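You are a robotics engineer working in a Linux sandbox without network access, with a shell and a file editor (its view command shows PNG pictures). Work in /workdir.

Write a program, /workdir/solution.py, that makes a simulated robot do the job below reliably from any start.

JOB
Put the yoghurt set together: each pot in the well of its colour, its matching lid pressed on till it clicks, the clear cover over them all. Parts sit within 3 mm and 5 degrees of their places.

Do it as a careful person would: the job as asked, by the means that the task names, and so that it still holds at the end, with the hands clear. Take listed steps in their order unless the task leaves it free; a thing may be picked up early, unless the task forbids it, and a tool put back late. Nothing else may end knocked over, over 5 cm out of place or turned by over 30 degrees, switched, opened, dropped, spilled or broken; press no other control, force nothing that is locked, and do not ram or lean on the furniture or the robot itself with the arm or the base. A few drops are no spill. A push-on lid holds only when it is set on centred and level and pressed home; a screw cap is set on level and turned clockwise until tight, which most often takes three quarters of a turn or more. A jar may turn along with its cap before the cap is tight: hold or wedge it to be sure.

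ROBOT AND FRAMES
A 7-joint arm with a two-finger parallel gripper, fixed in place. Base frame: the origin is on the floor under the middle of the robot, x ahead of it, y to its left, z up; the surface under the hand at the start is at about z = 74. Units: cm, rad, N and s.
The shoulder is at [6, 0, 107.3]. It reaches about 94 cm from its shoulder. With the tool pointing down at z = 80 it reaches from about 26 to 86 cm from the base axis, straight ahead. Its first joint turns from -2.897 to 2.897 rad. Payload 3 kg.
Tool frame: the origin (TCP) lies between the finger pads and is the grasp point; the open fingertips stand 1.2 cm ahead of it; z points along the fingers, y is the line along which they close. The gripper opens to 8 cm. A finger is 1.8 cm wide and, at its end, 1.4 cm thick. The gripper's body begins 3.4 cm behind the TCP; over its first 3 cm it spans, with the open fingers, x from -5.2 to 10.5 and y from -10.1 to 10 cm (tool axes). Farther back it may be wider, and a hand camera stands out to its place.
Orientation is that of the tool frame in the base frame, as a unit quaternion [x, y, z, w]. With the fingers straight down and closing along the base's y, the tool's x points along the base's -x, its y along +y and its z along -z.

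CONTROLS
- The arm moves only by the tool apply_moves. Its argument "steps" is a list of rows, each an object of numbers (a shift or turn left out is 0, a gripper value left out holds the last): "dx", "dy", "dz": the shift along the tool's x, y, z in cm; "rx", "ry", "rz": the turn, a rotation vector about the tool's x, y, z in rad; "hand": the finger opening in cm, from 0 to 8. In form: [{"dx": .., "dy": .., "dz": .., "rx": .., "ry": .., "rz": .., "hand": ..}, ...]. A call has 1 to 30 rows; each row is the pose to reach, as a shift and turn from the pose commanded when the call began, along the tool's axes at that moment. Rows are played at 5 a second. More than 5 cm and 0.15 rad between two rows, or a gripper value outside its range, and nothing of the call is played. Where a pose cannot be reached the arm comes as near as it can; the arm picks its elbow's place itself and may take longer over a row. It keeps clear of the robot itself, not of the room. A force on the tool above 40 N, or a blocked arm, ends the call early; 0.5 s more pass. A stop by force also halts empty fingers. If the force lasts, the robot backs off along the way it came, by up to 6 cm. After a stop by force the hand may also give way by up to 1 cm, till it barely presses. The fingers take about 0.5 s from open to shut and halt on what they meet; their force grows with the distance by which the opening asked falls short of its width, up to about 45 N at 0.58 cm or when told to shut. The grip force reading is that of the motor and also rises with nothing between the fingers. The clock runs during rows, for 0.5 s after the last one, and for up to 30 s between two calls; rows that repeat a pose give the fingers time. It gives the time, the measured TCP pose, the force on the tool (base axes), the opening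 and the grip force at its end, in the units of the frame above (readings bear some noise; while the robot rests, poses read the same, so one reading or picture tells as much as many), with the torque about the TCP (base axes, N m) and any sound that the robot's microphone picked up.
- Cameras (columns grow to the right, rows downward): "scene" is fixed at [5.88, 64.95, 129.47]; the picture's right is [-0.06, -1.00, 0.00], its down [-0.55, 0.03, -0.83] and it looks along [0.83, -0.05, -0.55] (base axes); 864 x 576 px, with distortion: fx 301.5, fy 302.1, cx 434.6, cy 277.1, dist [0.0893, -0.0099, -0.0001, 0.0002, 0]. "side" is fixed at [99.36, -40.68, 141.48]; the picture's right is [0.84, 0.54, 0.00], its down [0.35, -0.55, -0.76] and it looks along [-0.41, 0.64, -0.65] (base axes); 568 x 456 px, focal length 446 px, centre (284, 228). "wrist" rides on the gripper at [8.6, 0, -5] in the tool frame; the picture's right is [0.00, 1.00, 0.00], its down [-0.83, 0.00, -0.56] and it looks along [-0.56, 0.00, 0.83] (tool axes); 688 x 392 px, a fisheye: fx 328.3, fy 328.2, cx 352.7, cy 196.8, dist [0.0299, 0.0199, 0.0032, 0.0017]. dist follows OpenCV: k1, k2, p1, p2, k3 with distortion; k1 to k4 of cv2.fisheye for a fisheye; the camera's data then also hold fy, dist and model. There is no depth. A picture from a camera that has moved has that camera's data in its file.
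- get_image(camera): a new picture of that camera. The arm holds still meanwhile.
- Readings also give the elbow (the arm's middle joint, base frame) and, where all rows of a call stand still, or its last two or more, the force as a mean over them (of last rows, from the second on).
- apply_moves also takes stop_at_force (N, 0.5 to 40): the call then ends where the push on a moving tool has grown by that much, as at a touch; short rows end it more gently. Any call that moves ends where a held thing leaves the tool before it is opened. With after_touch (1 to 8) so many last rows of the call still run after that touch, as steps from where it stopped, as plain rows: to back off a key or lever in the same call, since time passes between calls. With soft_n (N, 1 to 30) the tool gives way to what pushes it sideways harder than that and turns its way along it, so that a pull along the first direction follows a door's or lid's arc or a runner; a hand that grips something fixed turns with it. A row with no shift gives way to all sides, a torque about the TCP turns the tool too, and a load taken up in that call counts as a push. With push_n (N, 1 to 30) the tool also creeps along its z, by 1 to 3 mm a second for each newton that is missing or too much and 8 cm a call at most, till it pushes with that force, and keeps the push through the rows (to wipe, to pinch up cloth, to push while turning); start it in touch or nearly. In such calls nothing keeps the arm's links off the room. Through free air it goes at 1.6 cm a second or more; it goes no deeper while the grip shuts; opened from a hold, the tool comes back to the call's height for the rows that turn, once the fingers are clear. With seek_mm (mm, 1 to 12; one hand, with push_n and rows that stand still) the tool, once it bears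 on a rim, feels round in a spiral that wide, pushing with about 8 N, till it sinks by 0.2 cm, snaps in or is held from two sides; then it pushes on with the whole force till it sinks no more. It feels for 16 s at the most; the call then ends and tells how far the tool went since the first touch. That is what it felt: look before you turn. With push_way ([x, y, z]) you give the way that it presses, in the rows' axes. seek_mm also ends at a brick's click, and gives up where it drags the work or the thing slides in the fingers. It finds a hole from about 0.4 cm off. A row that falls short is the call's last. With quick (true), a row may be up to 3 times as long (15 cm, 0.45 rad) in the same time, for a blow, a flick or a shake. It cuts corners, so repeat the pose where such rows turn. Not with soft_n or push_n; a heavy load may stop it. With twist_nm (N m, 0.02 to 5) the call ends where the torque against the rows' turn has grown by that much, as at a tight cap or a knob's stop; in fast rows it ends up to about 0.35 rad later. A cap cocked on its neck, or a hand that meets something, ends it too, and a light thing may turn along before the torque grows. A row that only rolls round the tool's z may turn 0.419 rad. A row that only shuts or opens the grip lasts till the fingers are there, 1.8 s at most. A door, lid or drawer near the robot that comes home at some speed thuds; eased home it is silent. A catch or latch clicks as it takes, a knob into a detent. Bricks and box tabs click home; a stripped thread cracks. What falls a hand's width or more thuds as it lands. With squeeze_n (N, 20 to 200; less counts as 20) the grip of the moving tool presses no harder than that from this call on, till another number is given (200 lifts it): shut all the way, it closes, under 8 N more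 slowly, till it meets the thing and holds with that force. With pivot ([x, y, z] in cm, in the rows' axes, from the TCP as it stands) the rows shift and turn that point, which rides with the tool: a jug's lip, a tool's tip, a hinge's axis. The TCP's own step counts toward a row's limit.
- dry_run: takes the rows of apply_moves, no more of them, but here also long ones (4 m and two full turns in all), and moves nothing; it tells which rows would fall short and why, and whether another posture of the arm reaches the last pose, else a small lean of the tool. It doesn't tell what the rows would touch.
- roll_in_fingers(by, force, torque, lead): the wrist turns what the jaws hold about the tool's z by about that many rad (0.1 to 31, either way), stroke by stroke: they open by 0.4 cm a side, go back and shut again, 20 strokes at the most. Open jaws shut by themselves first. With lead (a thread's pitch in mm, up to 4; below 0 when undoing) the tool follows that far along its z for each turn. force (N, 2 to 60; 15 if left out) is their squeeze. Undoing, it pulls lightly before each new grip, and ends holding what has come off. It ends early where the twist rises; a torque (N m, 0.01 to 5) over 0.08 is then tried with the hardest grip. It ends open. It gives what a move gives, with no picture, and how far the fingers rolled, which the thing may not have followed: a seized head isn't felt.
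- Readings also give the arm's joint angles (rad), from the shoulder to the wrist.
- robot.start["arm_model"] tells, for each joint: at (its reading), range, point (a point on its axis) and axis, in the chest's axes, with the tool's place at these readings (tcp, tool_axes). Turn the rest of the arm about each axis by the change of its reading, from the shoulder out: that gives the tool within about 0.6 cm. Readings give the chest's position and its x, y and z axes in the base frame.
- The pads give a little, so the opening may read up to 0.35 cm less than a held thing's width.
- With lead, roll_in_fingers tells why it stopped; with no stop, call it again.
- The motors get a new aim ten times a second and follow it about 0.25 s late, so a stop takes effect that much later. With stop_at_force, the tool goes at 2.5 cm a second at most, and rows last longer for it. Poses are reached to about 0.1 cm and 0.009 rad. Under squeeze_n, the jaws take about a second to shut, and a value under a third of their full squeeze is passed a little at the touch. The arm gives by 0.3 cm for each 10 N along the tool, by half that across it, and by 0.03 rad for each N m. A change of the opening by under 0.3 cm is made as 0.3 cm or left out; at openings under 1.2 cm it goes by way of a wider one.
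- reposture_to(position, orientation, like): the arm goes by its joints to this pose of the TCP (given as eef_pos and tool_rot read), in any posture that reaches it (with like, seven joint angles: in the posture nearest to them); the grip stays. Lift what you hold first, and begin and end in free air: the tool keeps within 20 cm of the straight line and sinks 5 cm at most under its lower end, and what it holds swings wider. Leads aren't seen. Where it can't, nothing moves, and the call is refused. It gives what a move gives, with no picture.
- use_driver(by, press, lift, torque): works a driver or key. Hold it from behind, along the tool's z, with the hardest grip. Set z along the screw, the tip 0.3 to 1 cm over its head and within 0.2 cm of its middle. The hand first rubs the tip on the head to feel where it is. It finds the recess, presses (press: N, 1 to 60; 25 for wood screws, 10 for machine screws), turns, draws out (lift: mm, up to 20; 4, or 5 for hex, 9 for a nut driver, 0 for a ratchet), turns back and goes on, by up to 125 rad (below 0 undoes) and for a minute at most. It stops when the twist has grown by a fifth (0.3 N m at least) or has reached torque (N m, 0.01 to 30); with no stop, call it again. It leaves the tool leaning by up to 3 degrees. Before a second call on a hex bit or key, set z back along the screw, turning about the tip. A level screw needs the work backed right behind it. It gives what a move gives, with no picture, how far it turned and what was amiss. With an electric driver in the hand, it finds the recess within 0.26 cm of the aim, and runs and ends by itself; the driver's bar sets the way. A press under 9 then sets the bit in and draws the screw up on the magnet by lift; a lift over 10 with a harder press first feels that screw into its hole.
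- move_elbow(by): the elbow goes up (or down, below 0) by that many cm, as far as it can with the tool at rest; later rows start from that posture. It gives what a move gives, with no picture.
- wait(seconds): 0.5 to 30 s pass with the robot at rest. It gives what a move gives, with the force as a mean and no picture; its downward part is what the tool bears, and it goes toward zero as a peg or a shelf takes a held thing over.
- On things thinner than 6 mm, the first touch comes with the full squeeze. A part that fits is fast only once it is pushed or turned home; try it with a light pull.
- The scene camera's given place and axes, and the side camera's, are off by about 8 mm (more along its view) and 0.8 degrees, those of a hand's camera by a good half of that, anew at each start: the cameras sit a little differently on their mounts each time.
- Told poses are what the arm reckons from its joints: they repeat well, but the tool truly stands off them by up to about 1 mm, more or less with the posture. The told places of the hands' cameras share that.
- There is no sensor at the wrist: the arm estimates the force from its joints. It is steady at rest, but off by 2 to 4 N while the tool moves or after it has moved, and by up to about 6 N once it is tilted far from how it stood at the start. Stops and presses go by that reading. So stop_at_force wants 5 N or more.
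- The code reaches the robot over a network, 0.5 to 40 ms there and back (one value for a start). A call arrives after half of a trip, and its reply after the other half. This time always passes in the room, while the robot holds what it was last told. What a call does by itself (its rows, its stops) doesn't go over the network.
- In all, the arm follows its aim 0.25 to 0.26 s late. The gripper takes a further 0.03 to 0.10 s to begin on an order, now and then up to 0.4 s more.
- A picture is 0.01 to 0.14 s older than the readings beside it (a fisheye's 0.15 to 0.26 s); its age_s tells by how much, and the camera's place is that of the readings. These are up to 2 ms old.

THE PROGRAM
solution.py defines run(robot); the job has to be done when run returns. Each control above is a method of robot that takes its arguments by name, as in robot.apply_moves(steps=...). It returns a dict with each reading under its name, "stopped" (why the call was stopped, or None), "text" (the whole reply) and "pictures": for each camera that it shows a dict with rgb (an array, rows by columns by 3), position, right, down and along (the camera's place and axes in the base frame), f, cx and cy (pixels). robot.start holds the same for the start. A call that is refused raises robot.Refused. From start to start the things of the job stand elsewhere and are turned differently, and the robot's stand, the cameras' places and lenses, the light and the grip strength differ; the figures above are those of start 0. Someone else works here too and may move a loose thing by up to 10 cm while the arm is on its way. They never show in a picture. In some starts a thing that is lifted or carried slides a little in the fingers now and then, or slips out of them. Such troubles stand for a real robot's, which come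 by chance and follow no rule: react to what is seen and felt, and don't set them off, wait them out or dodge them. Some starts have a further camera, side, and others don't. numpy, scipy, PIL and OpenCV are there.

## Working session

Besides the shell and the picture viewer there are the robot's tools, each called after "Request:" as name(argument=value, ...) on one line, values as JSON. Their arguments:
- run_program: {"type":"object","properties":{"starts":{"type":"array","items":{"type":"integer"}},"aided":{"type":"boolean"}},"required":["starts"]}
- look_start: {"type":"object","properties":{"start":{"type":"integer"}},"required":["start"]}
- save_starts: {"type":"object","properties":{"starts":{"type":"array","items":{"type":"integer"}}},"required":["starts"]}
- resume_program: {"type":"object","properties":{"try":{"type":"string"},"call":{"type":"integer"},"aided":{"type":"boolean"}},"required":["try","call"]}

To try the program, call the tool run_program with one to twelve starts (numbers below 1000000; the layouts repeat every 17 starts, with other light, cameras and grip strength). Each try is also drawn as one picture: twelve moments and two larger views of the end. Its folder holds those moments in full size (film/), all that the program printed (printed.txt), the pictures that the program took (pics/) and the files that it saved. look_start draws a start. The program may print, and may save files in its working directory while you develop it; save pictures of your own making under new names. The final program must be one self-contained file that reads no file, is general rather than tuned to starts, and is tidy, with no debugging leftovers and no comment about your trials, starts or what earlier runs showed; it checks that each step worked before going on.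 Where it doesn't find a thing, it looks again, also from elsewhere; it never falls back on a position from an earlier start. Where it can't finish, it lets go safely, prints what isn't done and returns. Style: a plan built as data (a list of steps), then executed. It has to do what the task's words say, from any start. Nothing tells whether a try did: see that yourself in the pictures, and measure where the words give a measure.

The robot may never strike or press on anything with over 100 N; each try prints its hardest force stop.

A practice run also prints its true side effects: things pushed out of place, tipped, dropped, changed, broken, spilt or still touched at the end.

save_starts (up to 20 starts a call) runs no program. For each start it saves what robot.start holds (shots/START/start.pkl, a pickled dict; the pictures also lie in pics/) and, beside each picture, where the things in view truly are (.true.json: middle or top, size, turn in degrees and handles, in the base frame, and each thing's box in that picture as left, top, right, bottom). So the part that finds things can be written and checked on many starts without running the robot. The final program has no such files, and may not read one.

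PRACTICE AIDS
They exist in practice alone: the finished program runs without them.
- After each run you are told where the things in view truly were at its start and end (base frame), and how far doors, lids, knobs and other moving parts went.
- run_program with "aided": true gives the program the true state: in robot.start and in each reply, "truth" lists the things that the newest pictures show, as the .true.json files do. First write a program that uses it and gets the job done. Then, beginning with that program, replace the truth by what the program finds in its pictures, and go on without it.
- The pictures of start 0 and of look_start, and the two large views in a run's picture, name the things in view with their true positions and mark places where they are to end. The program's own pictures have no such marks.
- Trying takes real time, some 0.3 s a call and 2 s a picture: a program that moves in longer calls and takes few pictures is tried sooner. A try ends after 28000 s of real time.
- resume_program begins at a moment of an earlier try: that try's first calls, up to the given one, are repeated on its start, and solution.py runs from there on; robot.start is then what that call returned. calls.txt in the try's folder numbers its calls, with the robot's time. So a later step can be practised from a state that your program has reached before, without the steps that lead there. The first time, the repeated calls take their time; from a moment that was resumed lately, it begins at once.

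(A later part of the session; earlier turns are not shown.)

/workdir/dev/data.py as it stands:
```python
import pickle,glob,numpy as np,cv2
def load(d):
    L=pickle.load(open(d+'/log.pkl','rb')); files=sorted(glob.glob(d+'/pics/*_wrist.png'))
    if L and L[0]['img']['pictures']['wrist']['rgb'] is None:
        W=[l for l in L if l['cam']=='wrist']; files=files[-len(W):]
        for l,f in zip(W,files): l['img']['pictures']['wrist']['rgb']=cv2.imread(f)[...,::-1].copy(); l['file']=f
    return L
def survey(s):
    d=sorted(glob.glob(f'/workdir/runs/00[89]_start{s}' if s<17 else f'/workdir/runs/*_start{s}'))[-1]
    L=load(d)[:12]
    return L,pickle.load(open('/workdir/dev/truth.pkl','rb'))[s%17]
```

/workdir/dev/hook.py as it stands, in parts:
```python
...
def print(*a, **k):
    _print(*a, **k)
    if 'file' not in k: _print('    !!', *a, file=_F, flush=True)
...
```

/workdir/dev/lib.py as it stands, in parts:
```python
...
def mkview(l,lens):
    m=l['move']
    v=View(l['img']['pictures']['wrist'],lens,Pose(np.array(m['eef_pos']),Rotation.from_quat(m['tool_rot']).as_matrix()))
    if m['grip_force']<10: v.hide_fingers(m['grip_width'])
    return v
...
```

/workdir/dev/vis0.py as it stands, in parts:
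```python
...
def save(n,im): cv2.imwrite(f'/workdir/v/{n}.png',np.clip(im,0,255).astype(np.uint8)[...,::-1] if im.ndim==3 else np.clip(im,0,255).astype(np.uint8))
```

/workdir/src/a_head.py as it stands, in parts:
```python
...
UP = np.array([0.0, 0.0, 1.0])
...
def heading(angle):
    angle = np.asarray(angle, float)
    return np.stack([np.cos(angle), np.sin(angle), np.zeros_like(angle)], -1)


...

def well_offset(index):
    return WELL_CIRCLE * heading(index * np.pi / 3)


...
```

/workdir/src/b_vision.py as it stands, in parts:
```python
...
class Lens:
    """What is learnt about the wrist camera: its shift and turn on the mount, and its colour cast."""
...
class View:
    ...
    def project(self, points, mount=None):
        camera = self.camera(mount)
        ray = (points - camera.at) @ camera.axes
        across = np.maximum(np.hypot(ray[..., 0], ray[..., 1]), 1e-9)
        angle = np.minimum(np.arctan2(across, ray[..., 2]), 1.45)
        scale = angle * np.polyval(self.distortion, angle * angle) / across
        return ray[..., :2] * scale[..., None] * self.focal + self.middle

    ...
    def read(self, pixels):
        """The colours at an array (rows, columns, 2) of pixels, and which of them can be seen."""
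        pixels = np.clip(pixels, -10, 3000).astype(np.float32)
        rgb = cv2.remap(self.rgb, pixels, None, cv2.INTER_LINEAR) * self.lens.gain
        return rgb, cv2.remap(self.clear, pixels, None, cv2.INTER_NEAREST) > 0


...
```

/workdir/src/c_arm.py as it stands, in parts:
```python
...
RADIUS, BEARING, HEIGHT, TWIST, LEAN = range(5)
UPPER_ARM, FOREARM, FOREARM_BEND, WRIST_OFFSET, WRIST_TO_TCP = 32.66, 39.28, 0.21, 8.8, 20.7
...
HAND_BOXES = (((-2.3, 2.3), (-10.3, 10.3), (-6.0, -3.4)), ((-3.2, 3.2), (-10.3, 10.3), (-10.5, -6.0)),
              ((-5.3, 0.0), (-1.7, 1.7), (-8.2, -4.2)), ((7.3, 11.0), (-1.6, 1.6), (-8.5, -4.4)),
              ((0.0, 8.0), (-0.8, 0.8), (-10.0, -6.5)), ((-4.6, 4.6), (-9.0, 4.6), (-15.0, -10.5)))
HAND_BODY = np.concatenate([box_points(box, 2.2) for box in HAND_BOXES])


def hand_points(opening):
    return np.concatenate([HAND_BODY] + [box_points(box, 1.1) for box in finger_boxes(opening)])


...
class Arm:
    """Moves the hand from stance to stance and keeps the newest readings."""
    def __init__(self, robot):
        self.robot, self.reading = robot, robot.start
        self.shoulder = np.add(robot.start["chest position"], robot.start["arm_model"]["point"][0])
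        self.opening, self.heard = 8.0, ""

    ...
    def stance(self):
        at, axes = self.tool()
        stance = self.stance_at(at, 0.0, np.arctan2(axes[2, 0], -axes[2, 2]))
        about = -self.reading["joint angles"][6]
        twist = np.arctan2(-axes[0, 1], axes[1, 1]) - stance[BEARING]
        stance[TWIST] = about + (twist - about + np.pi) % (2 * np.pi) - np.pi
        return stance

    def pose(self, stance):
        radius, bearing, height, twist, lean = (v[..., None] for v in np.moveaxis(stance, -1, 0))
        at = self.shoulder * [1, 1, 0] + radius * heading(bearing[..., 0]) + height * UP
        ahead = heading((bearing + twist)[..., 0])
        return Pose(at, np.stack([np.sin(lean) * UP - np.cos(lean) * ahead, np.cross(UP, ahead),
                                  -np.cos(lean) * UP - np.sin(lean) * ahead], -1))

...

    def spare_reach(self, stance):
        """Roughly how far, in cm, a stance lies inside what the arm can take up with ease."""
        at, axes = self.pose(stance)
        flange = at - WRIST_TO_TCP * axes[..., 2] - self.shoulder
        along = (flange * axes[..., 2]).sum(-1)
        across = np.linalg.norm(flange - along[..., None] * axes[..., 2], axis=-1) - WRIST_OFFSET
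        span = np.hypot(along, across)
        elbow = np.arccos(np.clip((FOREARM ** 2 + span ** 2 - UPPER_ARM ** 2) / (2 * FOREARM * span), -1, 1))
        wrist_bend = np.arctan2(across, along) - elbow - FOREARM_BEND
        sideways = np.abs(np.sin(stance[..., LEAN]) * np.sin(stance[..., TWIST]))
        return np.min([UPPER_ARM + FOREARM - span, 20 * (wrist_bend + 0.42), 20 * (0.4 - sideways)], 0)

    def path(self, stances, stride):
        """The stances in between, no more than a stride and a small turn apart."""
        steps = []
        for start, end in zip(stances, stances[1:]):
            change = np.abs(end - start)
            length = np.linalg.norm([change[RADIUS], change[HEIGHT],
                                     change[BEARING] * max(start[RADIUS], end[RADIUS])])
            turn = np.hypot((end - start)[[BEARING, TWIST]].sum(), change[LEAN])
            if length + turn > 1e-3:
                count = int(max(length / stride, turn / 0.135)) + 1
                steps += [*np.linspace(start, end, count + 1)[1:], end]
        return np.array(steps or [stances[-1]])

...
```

```bash
cd /workdir; grep -v '#' runs/013_start45/moves.txt | grep -v picture | sed -n '1,8p' | sed -E "s/\{[^}]*\}//; s/F \[[^]]*\]//" | cut -c1-200; python3 - <<'E'
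import pickle,glob,numpy as np,re
for f in sorted(glob.glob('shots/*/start.pkl'),key=lambda f:int(f.split('/')[1])):
    s=pickle.load(open(f,'rb')); print(f.split('/')[1],np.round(s['eef_pos']),np.round(s['joint angles'],2),np.round(s['elbow']),s['chest position'])
print(s['arm_model'])
for d in sorted(glob.glob('runs/01[23]_*')):
    Q=np.array([eval(m) for m in re.findall(r' q (\[[^]]*\])',open(d+'/moves.txt').read())])
    print(d,'first',Q[0],'min',Q.min(0),'max',Q.max(0))
E
```

```text
1 apply 17  t 4.0 [8.15, 29.9, 111.99]  g 8.0 0.0 q [1.69, -0.85, -0.15, 2.67, -0.11, 1.32, 0.12]   
3 apply 9  t 6.4 [24.59, 23.54, 112.12]  g 8.0 0.0 q [1.33, -0.89, -0.33, 2.66, -0.27, 1.36, 0.27]   
5 apply 9  t 8.8 [34.68, 8.83, 111.92]  g 8.0 0.0 q [0.96, -0.98, -0.51, 2.65, -0.42, 1.42, 0.43]   
7 apply 9  t 11.2 [34.61, -8.86, 112.04]  g 8.0 0.0 q [0.58, -1.1, -0.64, 2.63, -0.56, 1.52, 0.58]   
9 apply 11  t 15.1 [56.45, -24.49, 109.93]  g 8.0 0.0 q [1.05, -0.52, -1.35, 2.11, -0.64, 1.03, 0.44]   
11 apply 10  t 17.7 [61.83, -0.06, 110.0]  g 8.0 0.0 q [1.45, -0.45, -1.32, 2.12, -0.56, 1.0, 0.39]   
13 apply 8  t 19.9 [56.34, 24.12, 109.91]  g 8.0 0.1 q [1.84, -0.38, -1.29, 2.14, -0.48, 0.95, 0.32]   
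15 apply 9  t 22.3 [43.07, 42.01, 110.12]  g 8.0 0.1 q [2.16, -0.28, -1.24, 2.13, -0.34, 0.93, 0.25]   
0 [ 18.  37. 101.] [ 1.23 -0.42  0.03  2.67  0.01  0.89  1.24] [  4.  -5. 140.] [0.0, -0.0, 107.31]
1 [ 48.  10. 105.] [ 0.22 -0.34  0.    2.49  0.    0.99  0.22] [  3.  -1. 140.] [0.0, -0.0, 107.31]
2 [ 55.   5. 110.] [ 0.1  -0.18  0.01  2.21  0.    1.12  0.11] [  8.   0. 140.] [0.01, -0.0, 107.29]
3 [ 43.  -3. 104.] [-0.07 -0.52 -0.02  2.67 -0.01  0.99 -0.08] [ -2.   0. 139.] [0.0, 0.0, 107.3]
4 [ 39.  11. 107.] [ 0.34 -0.61 -0.01  2.66 -0.    1.1   0.33] [ -5.  -4. 138.] [-0.02, -0.0, 107.3]
5 [ 41.  36. 104.] [ 0.79 -0.1   0.01  2.26  0.    0.98  0.8 ] [ 10.   4. 140.] [-0.0, -0.01, 107.28]
6 [ 10.  44. 104.] [ 1.26 -0.3   0.22  2.46  0.08  0.97  1.43] [  4.  -1. 140.] [0.0, 0.01, 107.31]
7 [ 10.  43. 105.] [ 1.26 -0.33  0.19  2.46  0.07  1.    1.41] [  4.  -2. 140.] [-0.0, -0.01, 107.28]
8 [ 43.  31. 101.] [ 0.7  -0.11  0.    2.36  0.    0.89  0.7 ] [ 10.   3. 140.] [-0.01, 0.01, 107.3]
9 [ 38.  33. 104.] [ 0.8  -0.23  0.    2.42  0.    0.95  0.8 ] [  7.   1. 140.] [0.01, -0.0, 107.3]
10 [ 41.  10. 103.] [ 0.27 -0.51  0.01  2.69  0.01  0.97  0.28] [ -2.  -2. 139.] [-0.0, -0.0, 107.3]
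11 [ 48.  10. 105.] [ 0.23 -0.34  0.    2.49  0.    0.99  0.23] [  3.  -1. 140.] [0.02, -0.01, 107.31]
12 [ 42.   5. 110.] [ 0.13 -0.6   0.01  2.58  0.01  1.16  0.14] [ -5.  -1. 138.] [0.0, 0.0, 107.29]
13 [ 37.  19. 110.] [ 0.5  -0.58  0.04  2.56  0.03  1.16  0.53] [ -3.  -5. 138.] [0.02, -0.0, 107.3]
14 [ 30.  47. 107.] [ 1.08 -0.07  0.02  2.15  0.    1.06  1.1 ] [  9.   5. 139.] [0.02, -0.01, 107.3]
15 [ 33.  37. 106.] [ 1.   -0.26 -0.07  2.37 -0.02  1.03  0.95] [  6.  -0. 140.] [0.01, 0.02, 107.31]
16 [ 31.  43. 101.] [ 1.03 -0.08  0.01  2.35  0.    0.88  1.04] [  9.   5. 139.] [0.0, -0.0, 107.29]
17 [ 42.   3. 106.] [ 0.08 -0.58  0.    2.66  0.    1.06  0.08] [ -4.  -1. 138.] [-0.01, 0.0, 107.3]
18 [ 39.  -4. 109.] [-0.03 -0.71 -0.09  2.67 -0.06  1.18 -0.07] [ -8.  -0. 137.] [-0.0, 0.01, 107.29]
19 [ 40.  17. 106.] [ 0.42 -0.5   0.04  2.61  0.02  1.03  0.44] [ -1.  -3. 139.] [0.02, 0.0, 107.32]
20 [ 19.  44. 102.] [ 1.28 -0.19  0.01  2.43  0.    0.9   1.29] [  6.   2. 140.] [-0.0, -0.0, 107.29]
21 [ 38.  14. 106.] [ 0.97 -0.7  -0.53  2.66 -0.37  1.14  0.71] [  1. -15. 136.] [-0.01, -0.0, 107.31]
22 [ 32.  46. 108.] [ 1.02 -0.07  0.03  2.12  0.    1.09  1.04] [  9.   5. 139.] [-0.01, -0.0, 107.29]
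23 [ 22.  46. 109.] [ 1.23 -0.2   0.    2.23  0.    1.11  1.23] [  7.   2. 140.] [-0.0, -0.02, 107.3]
24 [ 44.  -1. 109.] [ 0.   -0.53 -0.03  2.53 -0.02  1.14 -0.02] [ -3.  -0. 139.] [-0.01, 0.0, 107.31]
25 [ 37.  31. 102.] [ 0.78 -0.25  0.01  2.5   0.    0.89  0.79] [  6.   0. 140.] [-0.01, -0.02, 107.31]
26 [ 40.   9. 106.] [ 0.26 -0.61  0.01  2.68  0.    1.07  0.26] [ -5.  -3. 138.] [0.01, -0.01, 107.31]
27 [ 48.  21. 106.] [ 0.45 -0.24  0.01  2.36  0.    1.02  0.46] [  7.   0. 140.] [0.02, -0.02, 107.32]
28 [ 35.  44. 109.] [ 0.98 -0.09  0.01  2.11  0.    1.11  0.99] [  9.   5. 140.] [0.03, 0.01, 107.3]
29 [ 34.  35. 110.] [ 0.9  -0.33  0.01  2.35  0.    1.13  0.9 ] [  4.  -2. 140.] [0.01, -0.0, 107.31]
30 [ 20.  50. 105.] [ 1.28 -0.08  0.02  2.21  0.    1.    1.3 ] [  7.   6. 139.] [0.01, 0.0, 107.29]
31 [ 47.  11. 101.] [ 0.24 -0.28  0.01  2.55  0.    0.88  0.25] [  5.  -0. 140.] [0.01, -0.01, 107.29]
32 [ 39.   1. 109.] [ 0.11 -0.7  -0.06  2.66 -0.04  1.19  0.08] [ -8.  -2. 137.] [0.01, 0.01, 107.3]
33 [ 47.  13. 102.] [ 0.29 -0.3   0.02  2.53  0.01  0.91  0.3 ] [  5.  -0. 140.] [0.01, 0.01, 107.3]
34 [ 40.   6. 107.] [ 0.23 -0.66 -0.05  2.68 -0.04  1.12  0.21] [ -6.  -3. 137.] [-0.03, -0.01, 107.31]
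35 [ 45.   2. 102.] [ 0.04 -0.43  0.    2.64  0.    0.93  0.04] [  0.  -0. 139.] [-0.01, -0.01, 107.3]
36 [ 19.  41. 107.] [ 1.24 -0.35  0.02  2.45  0.01  1.04  1.25] [  5.  -3. 140.] [0.0, 0.01, 107.3]
{'at': [1.24075, -0.34872, 0.01763, 2.4494, 0.00681, 1.04179, 1.25123], 'range': [[-2.86234, 2.86234], [-1.72788, 1.72788], [-2.86234, 2.86234], [0.10472, 3.03687], [-2.86234, 2.86234], [-0.57596, 3.12414], [-3.64774, 2.07694]], 'point': [[6.0, 0.0, 0.0], [6.0, 0.0, 0.0], [2.5, -10.21, 29.7], [4.88, -2.83, 32.52], [16.45, 32.63, 20.22], [16.45, 32.63, 20.22], [19.19, 40.98, 9.52]], 'axis': [[0.0, 0.0, 1.0], [-0.946, 0.3241, 0.0], [-0.1108, -0.3233, 0.9398], [-0.9512, 0.3084, -0.006], [0.269, 0.8198, -0.5055], [-0.9502, 0.3118, -0.0001], [-0.0002, -0.0009, -1.0]], 'slides': [False, False, False, False, False, False, False], 'tcp': [19.19, 40.97, -0.48], 'tool_axes': [[-1.0, -0.0025, 0.0002], [-0.0025, 1.0, -0.0009], [-0.0002, -0.0009, -1.0]]}
runs/012_start8 first [ 1.28 -0.85  0.18  2.67  0.14  1.32 -0.13] min [-0.2  -0.92 -0.58  0.87 -1.23  0.08 -3.3 ] max [1.28 1.24 0.94 2.67 0.31 1.37 1.37]
runs/013_start38 first [ 1.18 -0.87  0.26  2.66  0.2   1.34 -0.2 ] min [-0.04 -0.89 -0.33  0.61 -1.09  0.28 -3.27] max [1.47 1.31 1.16 2.67 0.3  1.35 1.43]
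runs/013_start39 first [ 1.66 -0.85 -0.13  2.67 -0.1   1.32  0.1 ] min [ 0.47 -1.08 -1.21  1.03 -0.55  0.2  -3.11] max [1.92 1.17 0.25 2.67 0.61 1.51 1.22]
runs/013_start40 first [ 1.26 -0.86  0.19  2.67  0.15  1.32 -0.14] min [-0.   -0.92 -0.51  1.26 -0.52  0.   -3.14] max [1.26 0.98 0.48 2.74 0.15 1.36 1.4 ]
runs/013_start41 first [ 1.45 -0.84  0.04  2.67  0.03  1.31 -0.04] min [-0.07 -0.98 -0.84  0.48 -1.99 -0.09 -3.11] max [1.45 1.53 0.42 2.67 0.37 1.41 1.44]
runs/013_start42 first [ 1.56 -0.84 -0.05  2.67 -0.04  1.31  0.04] min [ 0.14 -1.03 -1.13  0.88 -0.5   0.08 -3.34] max [1.61 1.19 0.44 2.67 0.38 1.47 1.15]
runs/013_start43 first [ 1.12 -0.88  0.3   2.66  0.24  1.35 -0.24] min [-0.33 -1.06 -0.46  0.99 -0.48  0.01 -3.22] max [1.12 1.19 0.62 2.88 0.52 1.48 1.51]
runs/013_start44 first [ 0.95 -0.94  0.43  2.66  0.35  1.39 -0.35] min [-0.72 -0.94 -0.37  0.55 -1.53  0.1  -3.13] max [0.95 1.48 0.98 2.71 0.35 1.39 1.4 ]
runs/013_start45 first [ 1.69 -0.85 -0.15  2.67 -0.11  1.32  0.12] min [ 0.58 -1.48 -2.28  1.46 -1.55  0.81 -2.25] max [ 2.86 -0.28 -0.15  2.67 -0.11  1.58  1.74]
```

```bash
cd /workdir; for s in 39 40 44; do echo == $s; grep -E 'TRUE|!!' runs/013_start$s/moves.txt | grep -v -E '\-> \[[0-9., -]*, (8[0-9]|9[0-9])\.[0-9]\]' | cut -c1-150 | uniq; done; echo; grep -B12 -A12 'fingers missed' runs/013_start39/moves.txt | sed -E "s/ q \[[^]]*\]//" | cut -c1-200; echo; grep -B9 -A12 'too early' runs/013_start40/moves.txt | sed -E "s/ q \[[^]]*\]//" | cut -c1-200; grep -B3 -A2 -E 'above|40 N|limit' runs/013_start41/moves.txt | sed -E "s/ q \[[^]]*\]//" | cut -c1-300
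```

```text
== 39
    !! set the green pot in its well: there is no clear way
    !! press the blue lid on: the fingers missed the blue lid
    TRUE blue pot lid [55.5, 26.3, 74.7] -> [59.9, 21.9, 74.7] tilt 0
    !! press the blue lid on: something has been moved
    !! press the purple lid on: the purple lid slipped out of the fingers
    TRUE purple pot lid [31.4, 58.2, 74.7] -> [33.4, 53.3, 74.7] tilt 0
    !! Not done: set the green pot in its well; press the green lid on; put the cover on
    !! real 534 s, cpu 28 s, calls 162, pictures 49
    !! VERDICT [('green stoneware pot', [-9.61, 29.2, -3.3], 0), ('green pot lid', [22.41, -27.0, -9.3], 0), ('cover', [27.6, -13.4, -4.5], 0)]
== 40
    !! set the red pot in its well: the red pot touched 1.8 cm too early
    TRUE orange stoneware pot [42.2, 59.6, 77.5] -> [48.5, 60.2, 77.5] tilt 0
    TRUE orange stoneware pot [48.5, 60.2, 77.5] -> [50.1, 60.4, 77.5] tilt 0
    !! set the orange pot in its well: something has been moved
    !! set the green pot in its well: the hand can't get at the green pot
    !! Not done: set the green pot in its well; press the green lid on; put the cover on
    !! real 519 s, cpu 27 s, calls 152, pictures 46
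    !! VERDICT [('green stoneware pot', [-1.2, 39.17, -3.3], 0), ('green pot lid', [23.93, -22.77, -9.3], 0), ('cover', [32.0, -6.4, -4.5], 0)]
== 44
    TRUE purple stoneware pot [44.9, 32.5, 77.5] -> [37.8, 30.3, 77.5] tilt 0
    !! set the purple pot in its well: something has been moved
    !! The set is together.
    !! real 599 s, cpu 19 s, calls 181, pictures 54
    !! VERDICT ok

    # fetch 0.55 [20.36, 51.9, 81.11] [90.08, 1.13, 80.11, 3.04, 0.8]
    !! set the green pot in its well: there is no clear way
    # take green pot -inf None
    # fetch 0.55 [20.36, 51.9, 81.11] [90.08, 1.13, 80.11, 3.04, 0.8]
    !! set the green pot in its well: there is no clear way
    # take blue lid 1.76 [56.05, 0.49, 75.61, 0.41, 0.0]
80 apply 13  t 173.3 [55.54, 26.24, 82.58] F [2.4, -0.7, 1.1] g 7.03 0.1   
81 picture 27
    # check red lid False 0.94 51 [0.06, 0.04, 0.0]
    # check blue lid True 0.97 90 [0.06, 0.06, 0.0]
82 apply 18 {'stop_at_force': 8.0} t 177.0 [55.72, 26.26, 76.75] F [2.6, 0.5, 0.5] g 7.03 0.0  stopped in row 16: the force on the tool changed by as much as was asked; the commanded pose now lies on 
83 apply 4  t 178.3 [55.5, 26.22, 82.59] F [1.6, -0.4, -0.7] g 7.03 0.1   
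    !! press the blue lid on: the fingers missed the blue lid
    # take blue lid 1.76 [56.14, 0.49, 75.61, 0.41, 0.0]
84 apply 9  t 180.6 [55.57, 26.28, 82.61] F [2.0, -1.7, 0.0] g 7.03 0.1   
85 picture 28
    TRUE blue pot lid [55.5, 26.3, 74.7] -> [59.9, 21.9, 74.7] tilt 0
    # check red lid False 0.98 53 [0.1, 0.02, 0.0]
    # check blue lid True 0.21 19 [1.07, 1.75, 0.0]
86 apply 13  t 183.9 [45.89, 13.59, 104.96] F [0.9, -1.0, 0.5] g 7.03 0.0   
87 picture 29
88 apply 8  t 186.1 [44.36, 29.04, 105.05] F [3.1, 0.1, 0.1] g 7.03 0.1   
89 picture 30
    # found blue lid [59.99, 21.79, 75.61] 0.97 1.84
    !! press the blue lid on: something has been moved

29 apply 18  t 61.2 [54.15, 35.05, 92.13] F [0.3, 0.0, -1.8] g 5.02 31.7   
30 picture 13
    TRUE red stoneware pot [11.2, 62.2, 77.5] -> [54.1, 35.0, 89.8] tilt 0
    # held red pot 0.73 183 [-0.14, 0.09, 0.12] 0.02
    # grip [-0.16, 0.06, -0.95]
    # maker 0.96 452 [0.02, -0.0, 0.0]
31 apply 19 {'stop_at_force': 8.0} t 65.4 [54.32, 35.13, 85.03] F [0.3, -0.2, -0.3] g 5.02 31.8  stopped in row 18: the force on the tool changed by as much as was asked; the commanded pose now lies o
    # touch 1.79 [0.01, -0.03, 1.79] [0.3, -0.2, -0.3] 
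32 apply 4  t 66.7 [54.29, 35.22, 92.06] F [1.2, 0.2, -1.4] g 5.02 32.6   
    !! set the red pot in its well: the red pot touched 1.8 cm too early
33 apply 5  t 68.3 [54.37, 35.1, 92.09] F [0.3, -0.7, -1.3] g 5.02 31.7   
34 picture 14
    # held red pot 0.74 184 [-0.06, -0.02, 0.08] 0.02
    # grip [-0.17, 0.04, -0.92]
    # maker 0.96 432 [0.02, -0.02, 0.0]
35 apply 19 {'stop_at_force': 8.0} t 72.7 [54.32, 35.12, 84.61] F [0.4, -1.0, 0.7] g 5.02 31.9   
36 apply 15 {'stop_at_force': 8.0} t 76.0 [54.29, 35.11, 83.17] F [-1.1, -0.9, 2.3] g 5.02 32.1  stopped in row 14: the force on the tool changed by as much as was asked; the commanded pose now lies o
    # touch -0.10 [-0.06, -0.01, -0.1] [-1.1, -0.9, 2.3] 
37 apply 3  t 77.3 [54.29, 35.11, 83.17] F [-0.6, -0.4, 2.1] g 6.4 0.0   
38 apply 4  t 78.7 [54.23, 35.1, 90.16] F [1.3, -0.6, -0.1] g 6.4 0.1   
39 picture 15
    TRUE red stoneware pot [54.3, 35.1, 89.7] -> [54.2, 35.1, 80.8] tilt 0
    # press 18 [60.87, 45.09, 84.88] [-1.2, 0.1, 0.4] 
137 apply 13 {'stop_at_force': 26} t 283.8 [60.9, 45.1, 84.83] F [-6.3, -5.3, 21.8] g 5.49 32.4   
    # press 26 [60.9, 45.1, 84.83] [-6.3, -5.3, 21.8] 
138 apply 13 {'stop_at_force': 33} t 286.0 [60.92, 45.1, 84.71] F [-4.8, -4.6, 5.8] g 5.49 32.0 snap stopped in row 9: the force on the tool passed its limit at 40 N (the readings are from after the stop); the commanded pose is now the measured one 
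    # press 33 [60.92, 45.1, 84.71] [-4.8, -4.6, 5.8] snap
139 apply 3  t 287.7 [60.9, 45.08, 84.71] F [-0.2, -0.9, -0.5] g 7.0 0.1   
```

```bash
cd /workdir; python3 - <<'E'
import pickle,numpy as np,cv2
T=pickle.load(open('dev/truth.pkl','rb'))
for s in (0,1,5,6,15):
    print(s,{k:(T[s][k]['centre'][:2],T[s][k]['yaw']) for k in ('leaflet','green stoneware pot','orange stoneware pot','green pot lid','clear dome cover')})
a=[cv2.imread(f'runs/013_start{s}/film/'+sorted(__import__('os').listdir(f'runs/013_start{s}/film'))[-3]) for s in (39,40)]
print(sorted(__import__('os').listdir('runs/013_start40/film')),[x.shape for x in a])
b=[cv2.imread(f'runs/013_start{s}/pics/000_scene.png') for s in (39,40)]
cv2.imwrite('v/a.png',np.vstack([np.hstack([cv2.resize(x,(640,420)) for x in a]),np.hstack([cv2.resize(x,(640,420)) for x in b])]))
E
```

```text
0 {'leaflet': ([82.9, 51.8], -41.0), 'green stoneware pot': ([56.0, 74.1], 102.0), 'orange stoneware pot': ([55.1, 63.1], 166.0), 'green pot lid': ([83.4, -5.1], 114.0), 'clear dome cover': ([88.0, 15.5], -46.0)}
1 {'leaflet': ([94.1, 26.4], -53.0), 'green stoneware pot': ([71.4, 47.2], 151.0), 'orange stoneware pot': ([60.8, 32.3], 46.0), 'green pot lid': ([87.5, -26.0], 39.0), 'clear dome cover': ([83.6, -6.5], -48.0)}
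5 {'leaflet': ([80.4, 67.2], -20.0), 'green stoneware pot': ([44.7, 81.4], 51.0), 'orange stoneware pot': ([49.2, 64.3], -34.0), 'green pot lid': ([83.7, 12.6], 61.0), 'clear dome cover': ([85.4, 32.5], -37.0)}
6 {'leaflet': ([70.1, 64.2], -31.0), 'green stoneware pot': ([47.3, 78.6], 178.0), 'orange stoneware pot': ([42.2, 59.6], 170.0), 'green pot lid': ([77.1, 5.1], -46.0), 'clear dome cover': ([79.5, 25.9], -34.0)}
15 {'leaflet': ([90.5, 56.5], -47.0), 'green stoneware pot': ([40.8, 65.2], -153.0), 'orange stoneware pot': ([81.4, 43.6], 128.0), 'green pot lid': ([86.8, -9.9], 56.0), 'clear dome cover': ([90.9, 15.2], -39.0)}
['00_0s.png', '01_20s.png', '02_51s.png', '03_73s.png', '04_92s.png', '05_119s.png', '06_146s.png', '07_171s.png', '08_204s.png', '09_240s.png', '10_287s.png', '11_315s.png'] [(400, 640, 3), (400, 640, 3)]
```

View /workdir/v/a.png

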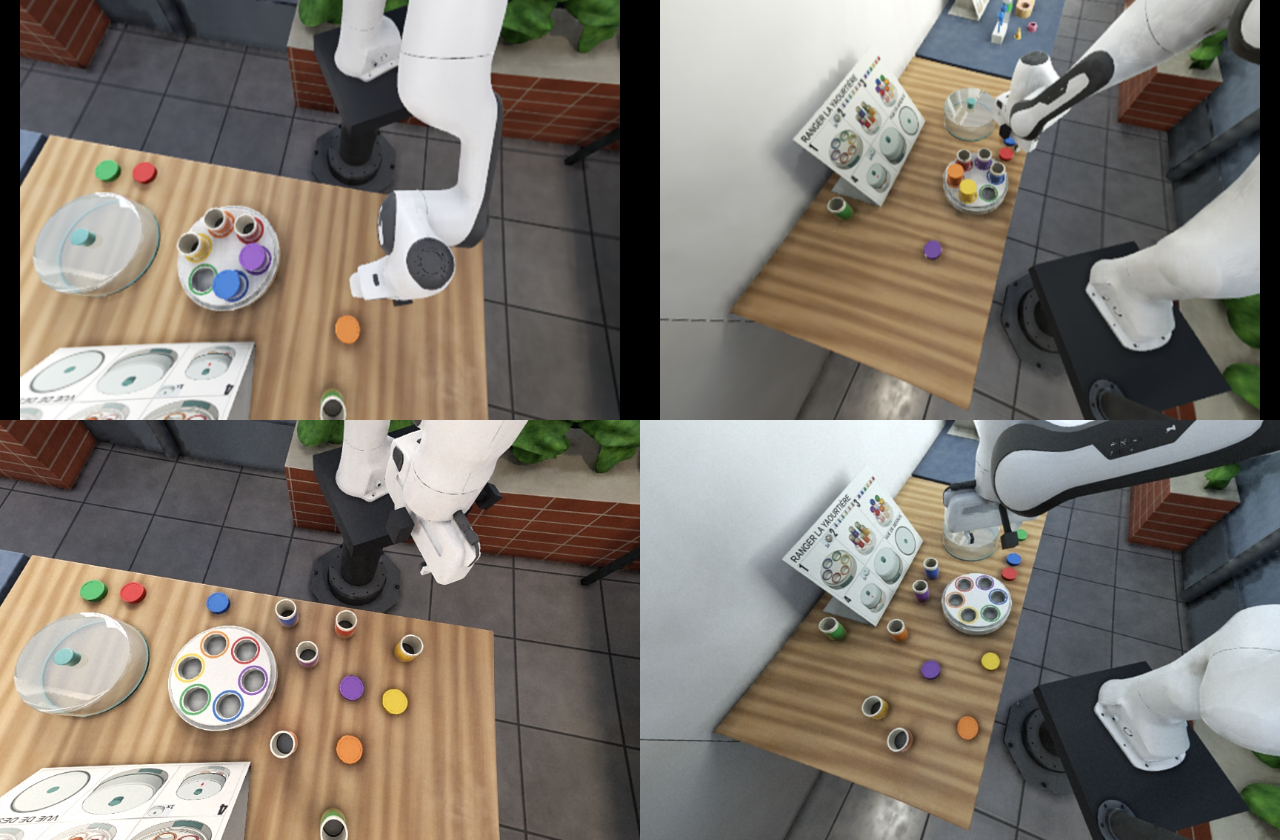

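```bash
cd /workdir; python3 - <<'E'
p='src/c_arm.py'; s=open(p).read()
a=s.index('    def spare_reach'); b=s.index('    def path(')
s=s[:a]+'''    def posture(self, stance):
        """Estimates how the arm takes up a stance with its elbow up."""
        at, axes = self.pose(stance)
        along, closing = axes[..., 2], axes[..., 1]
        flange = at - WRIST_TO_TCP * along
        hinge = unit(np.cross(along, np.cross(np.cross(UP, heading(stance[..., BEARING])), along)))
        for _ in range(6):
            wrist = flange + WRIST_OFFSET * np.cross(hinge, along)
            line = wrist - self.shoulder
            span, bearing = np.linalg.norm(line, axis=-1), np.arctan2(line[..., 1], line[..., 0])
            elbow = np.arccos(np.clip((FOREARM ** 2 + span ** 2 - UPPER_ARM ** 2) / (2 * FOREARM * span), -1, 1))
            slope = (np.arcsin(line[..., 2] / span) - elbow - FOREARM_BEND)[..., None]
            forearm, level = np.cos(slope) * heading(bearing) + np.sin(slope) * UP, np.cross(UP, heading(bearing))
            square = np.cross(forearm, along)
            hinge = unit(0.3 * hinge + square * np.sign((square * level).sum(-1, keepdims=True)))
        roll, bend = angle_about(forearm, level, hinge), angle_about(hinge, forearm, along)
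        spin = near_angle(angle_about(along, hinge, closing), -stance[..., TWIST])
        lowest, highest = self.ranges[6]
        spare = np.min([UPPER_ARM + FOREARM - span, span - 26, 20 * (bend - self.ranges[5][0] - 0.15),
                        20 * np.maximum(0.8 - np.abs(roll), np.minimum(bend, 1.45 - np.abs(roll))),
                        20 * (spin - lowest - 0.15), 20 * (highest - spin - 0.15)], 0)
        links = np.stack([flange - 3 * along, wrist, wrist + 7.5 * hinge, wrist - 12 * forearm + 4 * hinge,
                          wrist - 24 * forearm], -2)
        return Posture(spare, links, np.stack([bearing, roll, bend, spin], -1))

'''+s[b:]
s=s.replace('''        self.opening, self.heard''','''        self.ranges = robot.start["arm_model"]["range"]
        self.opening, self.heard''')
s=s.replace('''        about = -self.reading["joint angles"][6]
        twist = np.arctan2(-axes[0, 1], axes[1, 1]) - stance[BEARING]
        stance[TWIST] = about + (twist - about + np.pi) % (2 * np.pi) - np.pi
''','''        twist = np.arctan2(-axes[0, 1], axes[1, 1]) - stance[BEARING]
        stance[TWIST] = near_angle(twist, -self.reading["joint angles"][6])
''')
s=s.replace('''def hand_points''','''# spare: roughly how far, in cm, it lies inside the arm's limits; links: balls of LINK_RADIUS that hold
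# the wrist and forearm; joints: the angles of the first joint and of the last three
Posture = namedtuple("Posture", "spare links joints")
LINK_RADIUS = 5.6


def hand_points''').replace("for box in HAND_BOXES])\n\n\n#","for box in HAND_BOXES])\n\n#")
s=s.replace("((-5.3, 0.0), (-1.7, 1.7)","((-5.6, 0.0), (-1.7, 1.7)")
open(p,'w').write(s)
p='src/a_head.py'; s=open(p).read()
s=s.replace('''def well_offset''','''def unit(vector):
    return vector / np.maximum(np.linalg.norm(vector, axis=-1, keepdims=True), 1e-9)


def angle_about(axis, start, end):
    return np.arctan2((np.cross(start, end) * axis).sum(-1), (start * end).sum(-1))


def near_angle(angle, about):
    """The angle, give or take whole turns, that is nearest to another."""
    return about + (angle - about + np.pi) % (2 * np.pi) - np.pi


def well_offset''')
open(p,'w').write(s)
E
cat > dev/t_ik.py <<'E'
from lib import *
class R: start=pickle.load(open('/workdir/shots/0/start.pkl','rb'))
arm=Arm(R)
for d in sorted(glob.glob('/workdir/runs/01[0-3]_*')):
    for l in pickle.load(open(d+'/log.pkl','rb')):
        arm.reading=l['move']; st=arm.stance(); q=np.array(l['move']['joint angles']); p=arm.posture(st)
        if st[4]>.25 and st[2]<94: print(d[-7:],st.round(2),'est',p.joints.round(2),'%.1f'%p.spare,'q',q.round(2))
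E
cd dev; python3 t_ik.py
```

```text
_start5 [82.06  1.13 89.95  3.14  0.8 ] est [ 1.13  0.02 -0.08 -3.16] 6.8 q [ 1.05  0.88  0.03  1.52 -0.44 -0.06 -2.76]
_start5 [87.12  1.13 85.96  3.14  0.8 ] est [ 1.13 -0.    0.04 -3.14] 4.5 q [ 1.03  1.13  0.09  1.16 -0.36  0.05 -2.88]
_start5 [87.12  1.13 85.96  3.14  0.8 ] est [ 1.13 -0.    0.04 -3.14] 4.5 q [ 1.03  1.13  0.09  1.16 -0.36  0.05 -2.88]
_start5 [89.61  1.13 80.17  3.14  0.8 ] est [ 1.13  0.01  0.16 -3.15] 0.7 q [ 1.04  1.44  0.16  0.73 -0.35  0.18 -2.96]
_start5 [89.61  1.13 80.17  3.14  0.8 ] est [ 1.13  0.01  0.16 -3.15] 0.7 q [ 1.04  1.44  0.16  0.73 -0.35  0.18 -2.96]
_start5 [89.61  1.13 80.17  3.14  0.8 ] est [ 1.13  0.01  0.16 -3.15] 0.7 q [ 1.04  1.44  0.16  0.73 -0.35  0.18 -2.96]
_start5 [87.12  1.13 91.02  3.14  0.8 ] est [ 1.13 -0.    0.09 -3.14] 5.3 q [ 1.02  1.02  0.12  1.23 -0.36  0.1  -2.89]
_start5 [80.09  1.13 89.98  3.14  0.8 ] est [ 1.12 -0.02 -0.13 -3.13] 6.0 q [ 1.08  0.82 -0.01  1.62 -0.46 -0.12 -2.72]
_start5 [76.87  0.39 92.95  3.14  0.75] est [ 0.38 -0.05 -0.08 -3.1 ] 6.9 q [ 0.36  0.67  0.01  1.8  -0.15 -0.08 -3.01]
_start5 [82.85  0.39 86.91  3.14  0.75] est [ 0.38 -0.09 -0.02 -3.06] 8.2 q [ 0.37  0.95  0.01  1.46 -0.1  -0.02 -3.06]
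_start5 [82.85  0.39 86.91  3.14  0.75] est [ 0.38 -0.09 -0.02 -3.06] 8.2 q [ 0.37  0.95  0.01  1.46 -0.1  -0.02 -3.06]
_start5 [85.54  0.39 83.23  3.14  0.75] est [ 0.39  0.02  0.03 -3.16] 5.3 q [ 0.36  1.12  0.02  1.24 -0.11  0.03 -3.06]
_start5 [85.56  0.39 83.24  3.14  0.75] est [ 0.39  0.02  0.03 -3.16] 5.2 q [ 0.36  1.12  0.02  1.24 -0.11  0.03 -3.06]
_start5 [69.    0.72 87.73  3.15  0.75] est [ 0.72 -0.02 -0.32 -3.13] 2.0 q [ 0.8   0.62 -0.13  2.09 -0.24 -0.33 -2.88]
_start7 [81.59  0.21 93.02  3.14  0.75] est [ 0.21  0.01  0.04 -3.15] 6.9 q [ 0.26  0.79 -0.04  1.57  0.2   0.04 -3.3 ]
_start7 [87.53  0.21 87.01  3.14  0.75] est [ 0.21  0.    0.15 -3.15] 4.0 q [ 0.26  1.11 -0.05  1.14  0.16  0.15 -3.25]
_start7 [87.53  0.21 87.01  3.14  0.75] est [ 0.21  0.    0.15 -3.15] 4.0 q [ 0.26  1.11 -0.05  1.14  0.16  0.15 -3.25]
_start7 [90.26  0.21 83.29  3.14  0.75] est [ 0.21  0.    0.29 -3.14] 0.6 q [ 0.24  1.38 -0.06  0.73  0.13  0.29 -3.21]
_start7 [90.26  0.21 83.3   3.14  0.75] est [ 0.21  0.    0.29 -3.14] 0.6 q [ 0.24  1.38 -0.07  0.73  0.13  0.29 -3.2 ]
_start7 [66.47  0.6  87.78  3.14  0.75] est [ 0.6   0.   -0.37 -3.14] 1.1 q [ 0.58  0.57  0.03  2.19  0.04 -0.37 -3.19]
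_start8 [80.66  0.27 89.52  2.53  0.51] est [ 0.3  -0.55  0.58 -2.09] 7.0 q [ 0.1   0.88  0.28  1.33 -0.84  0.67 -1.97]
_start8 [56.56  0.6  93.94  3.04  0.49] est [ 0.55 -0.41  0.05 -2.7 ] 7.9 q [-0.1   0.2   0.6   2.4  -0.86  0.12 -2.35]
start38 [82.46  0.73 89.48  3.04  0.5 ] est [ 0.73 -0.13  0.4  -2.93] 7.0 q [ 0.33  0.99  0.56  1.3  -0.87  0.55 -2.55]
start38 [70.2   1.09 93.89  3.03  0.5 ] est [ 1.08 -0.22  0.21 -2.84] 11.6 q [ 0.42  0.6   0.69  1.89 -1.    0.4  -2.33]
start41 [86.    0.21 88.7   3.14  0.7 ] est [ 0.21 -0.02  0.18 -3.12] 5.4 q [-0.04  1.05  0.31  1.21 -0.69  0.25 -2.71]
start41 [62.29  0.61 93.12  3.04  0.7 ] est [ 0.72  0.51 -0.26 -3.47] 0.5 q [ 0.61  0.37 -0.16  2.05 -1.89 -0.08 -1.25]
start44 [85.61 -0.15 89.06  3.14  0.6 ] est [-0.14  0.    0.33 -3.15] 5.0 q [-0.51  1.09  0.54  1.16 -0.83  0.46 -2.72]
start44 [57.37  0.16 93.7   2.63  0.61] est [ 0.11 -1.26  0.27 -1.51] 3.8 q [-0.26  0.19  0.38  2.32 -1.33  0.32 -1.48]
```

```bash
cd /workdir/dev; cat > t.py <<'E'
from lib import *
from data import load
rows=[]
for s,ids in ((42,(19,20)),(43,(13,14))):
    L=load(f'/workdir/runs/013_start{s}'); r=[]
    for i in ids:
        v=mkview(L[i],Lens()); t=[t for t in L[i]['img']['truth'] if t['name']=='green stoneware pot'][0]; print(t)
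        u,w=v.project(np.array(t['centre'])).astype(int); im=np.pad(L[i]['img']['pictures']['wrist']['rgb'],((80,80),(80,80),(0,0)))
        r.append(cv2.resize(im[w+20:w+140,u+10:u+150],None,fx=4,fy=4,interpolation=cv2.INTER_CUBIC))
    rows.append(np.hstack(r))
save('a',np.vstack(rows))
E
python3 t.py; ls ../v | head -3
```

```text
{'name': 'green stoneware pot', 'centre': [30.3, 64.7, 76.5], 'size': [5.0, 5.0, 7.0], 'yaw': 116.0, 'tilt': 90, 'foot_top_z': [73.0, 80.0]}
{'name': 'green stoneware pot', 'centre': [30.3, 64.7, 76.5], 'size': [5.0, 5.0, 7.0], 'yaw': 116.0, 'tilt': 90, 'foot_top_z': [73.0, 80.0]}
{'name': 'green stoneware pot', 'centre': [28.8, 30.4, 76.5], 'size': [5.0, 5.0, 7.0], 'yaw': 26.0, 'tilt': 90, 'foot_top_z': [73.9, 79.2]}
{'name': 'green stoneware pot', 'centre': [28.8, 30.4, 76.5], 'size': [5.0, 5.0, 7.0], 'yaw': 26.0, 'tilt': 90, 'foot_top_z': [73.9, 79.2]}
a.png
b.png
layouts.png
```

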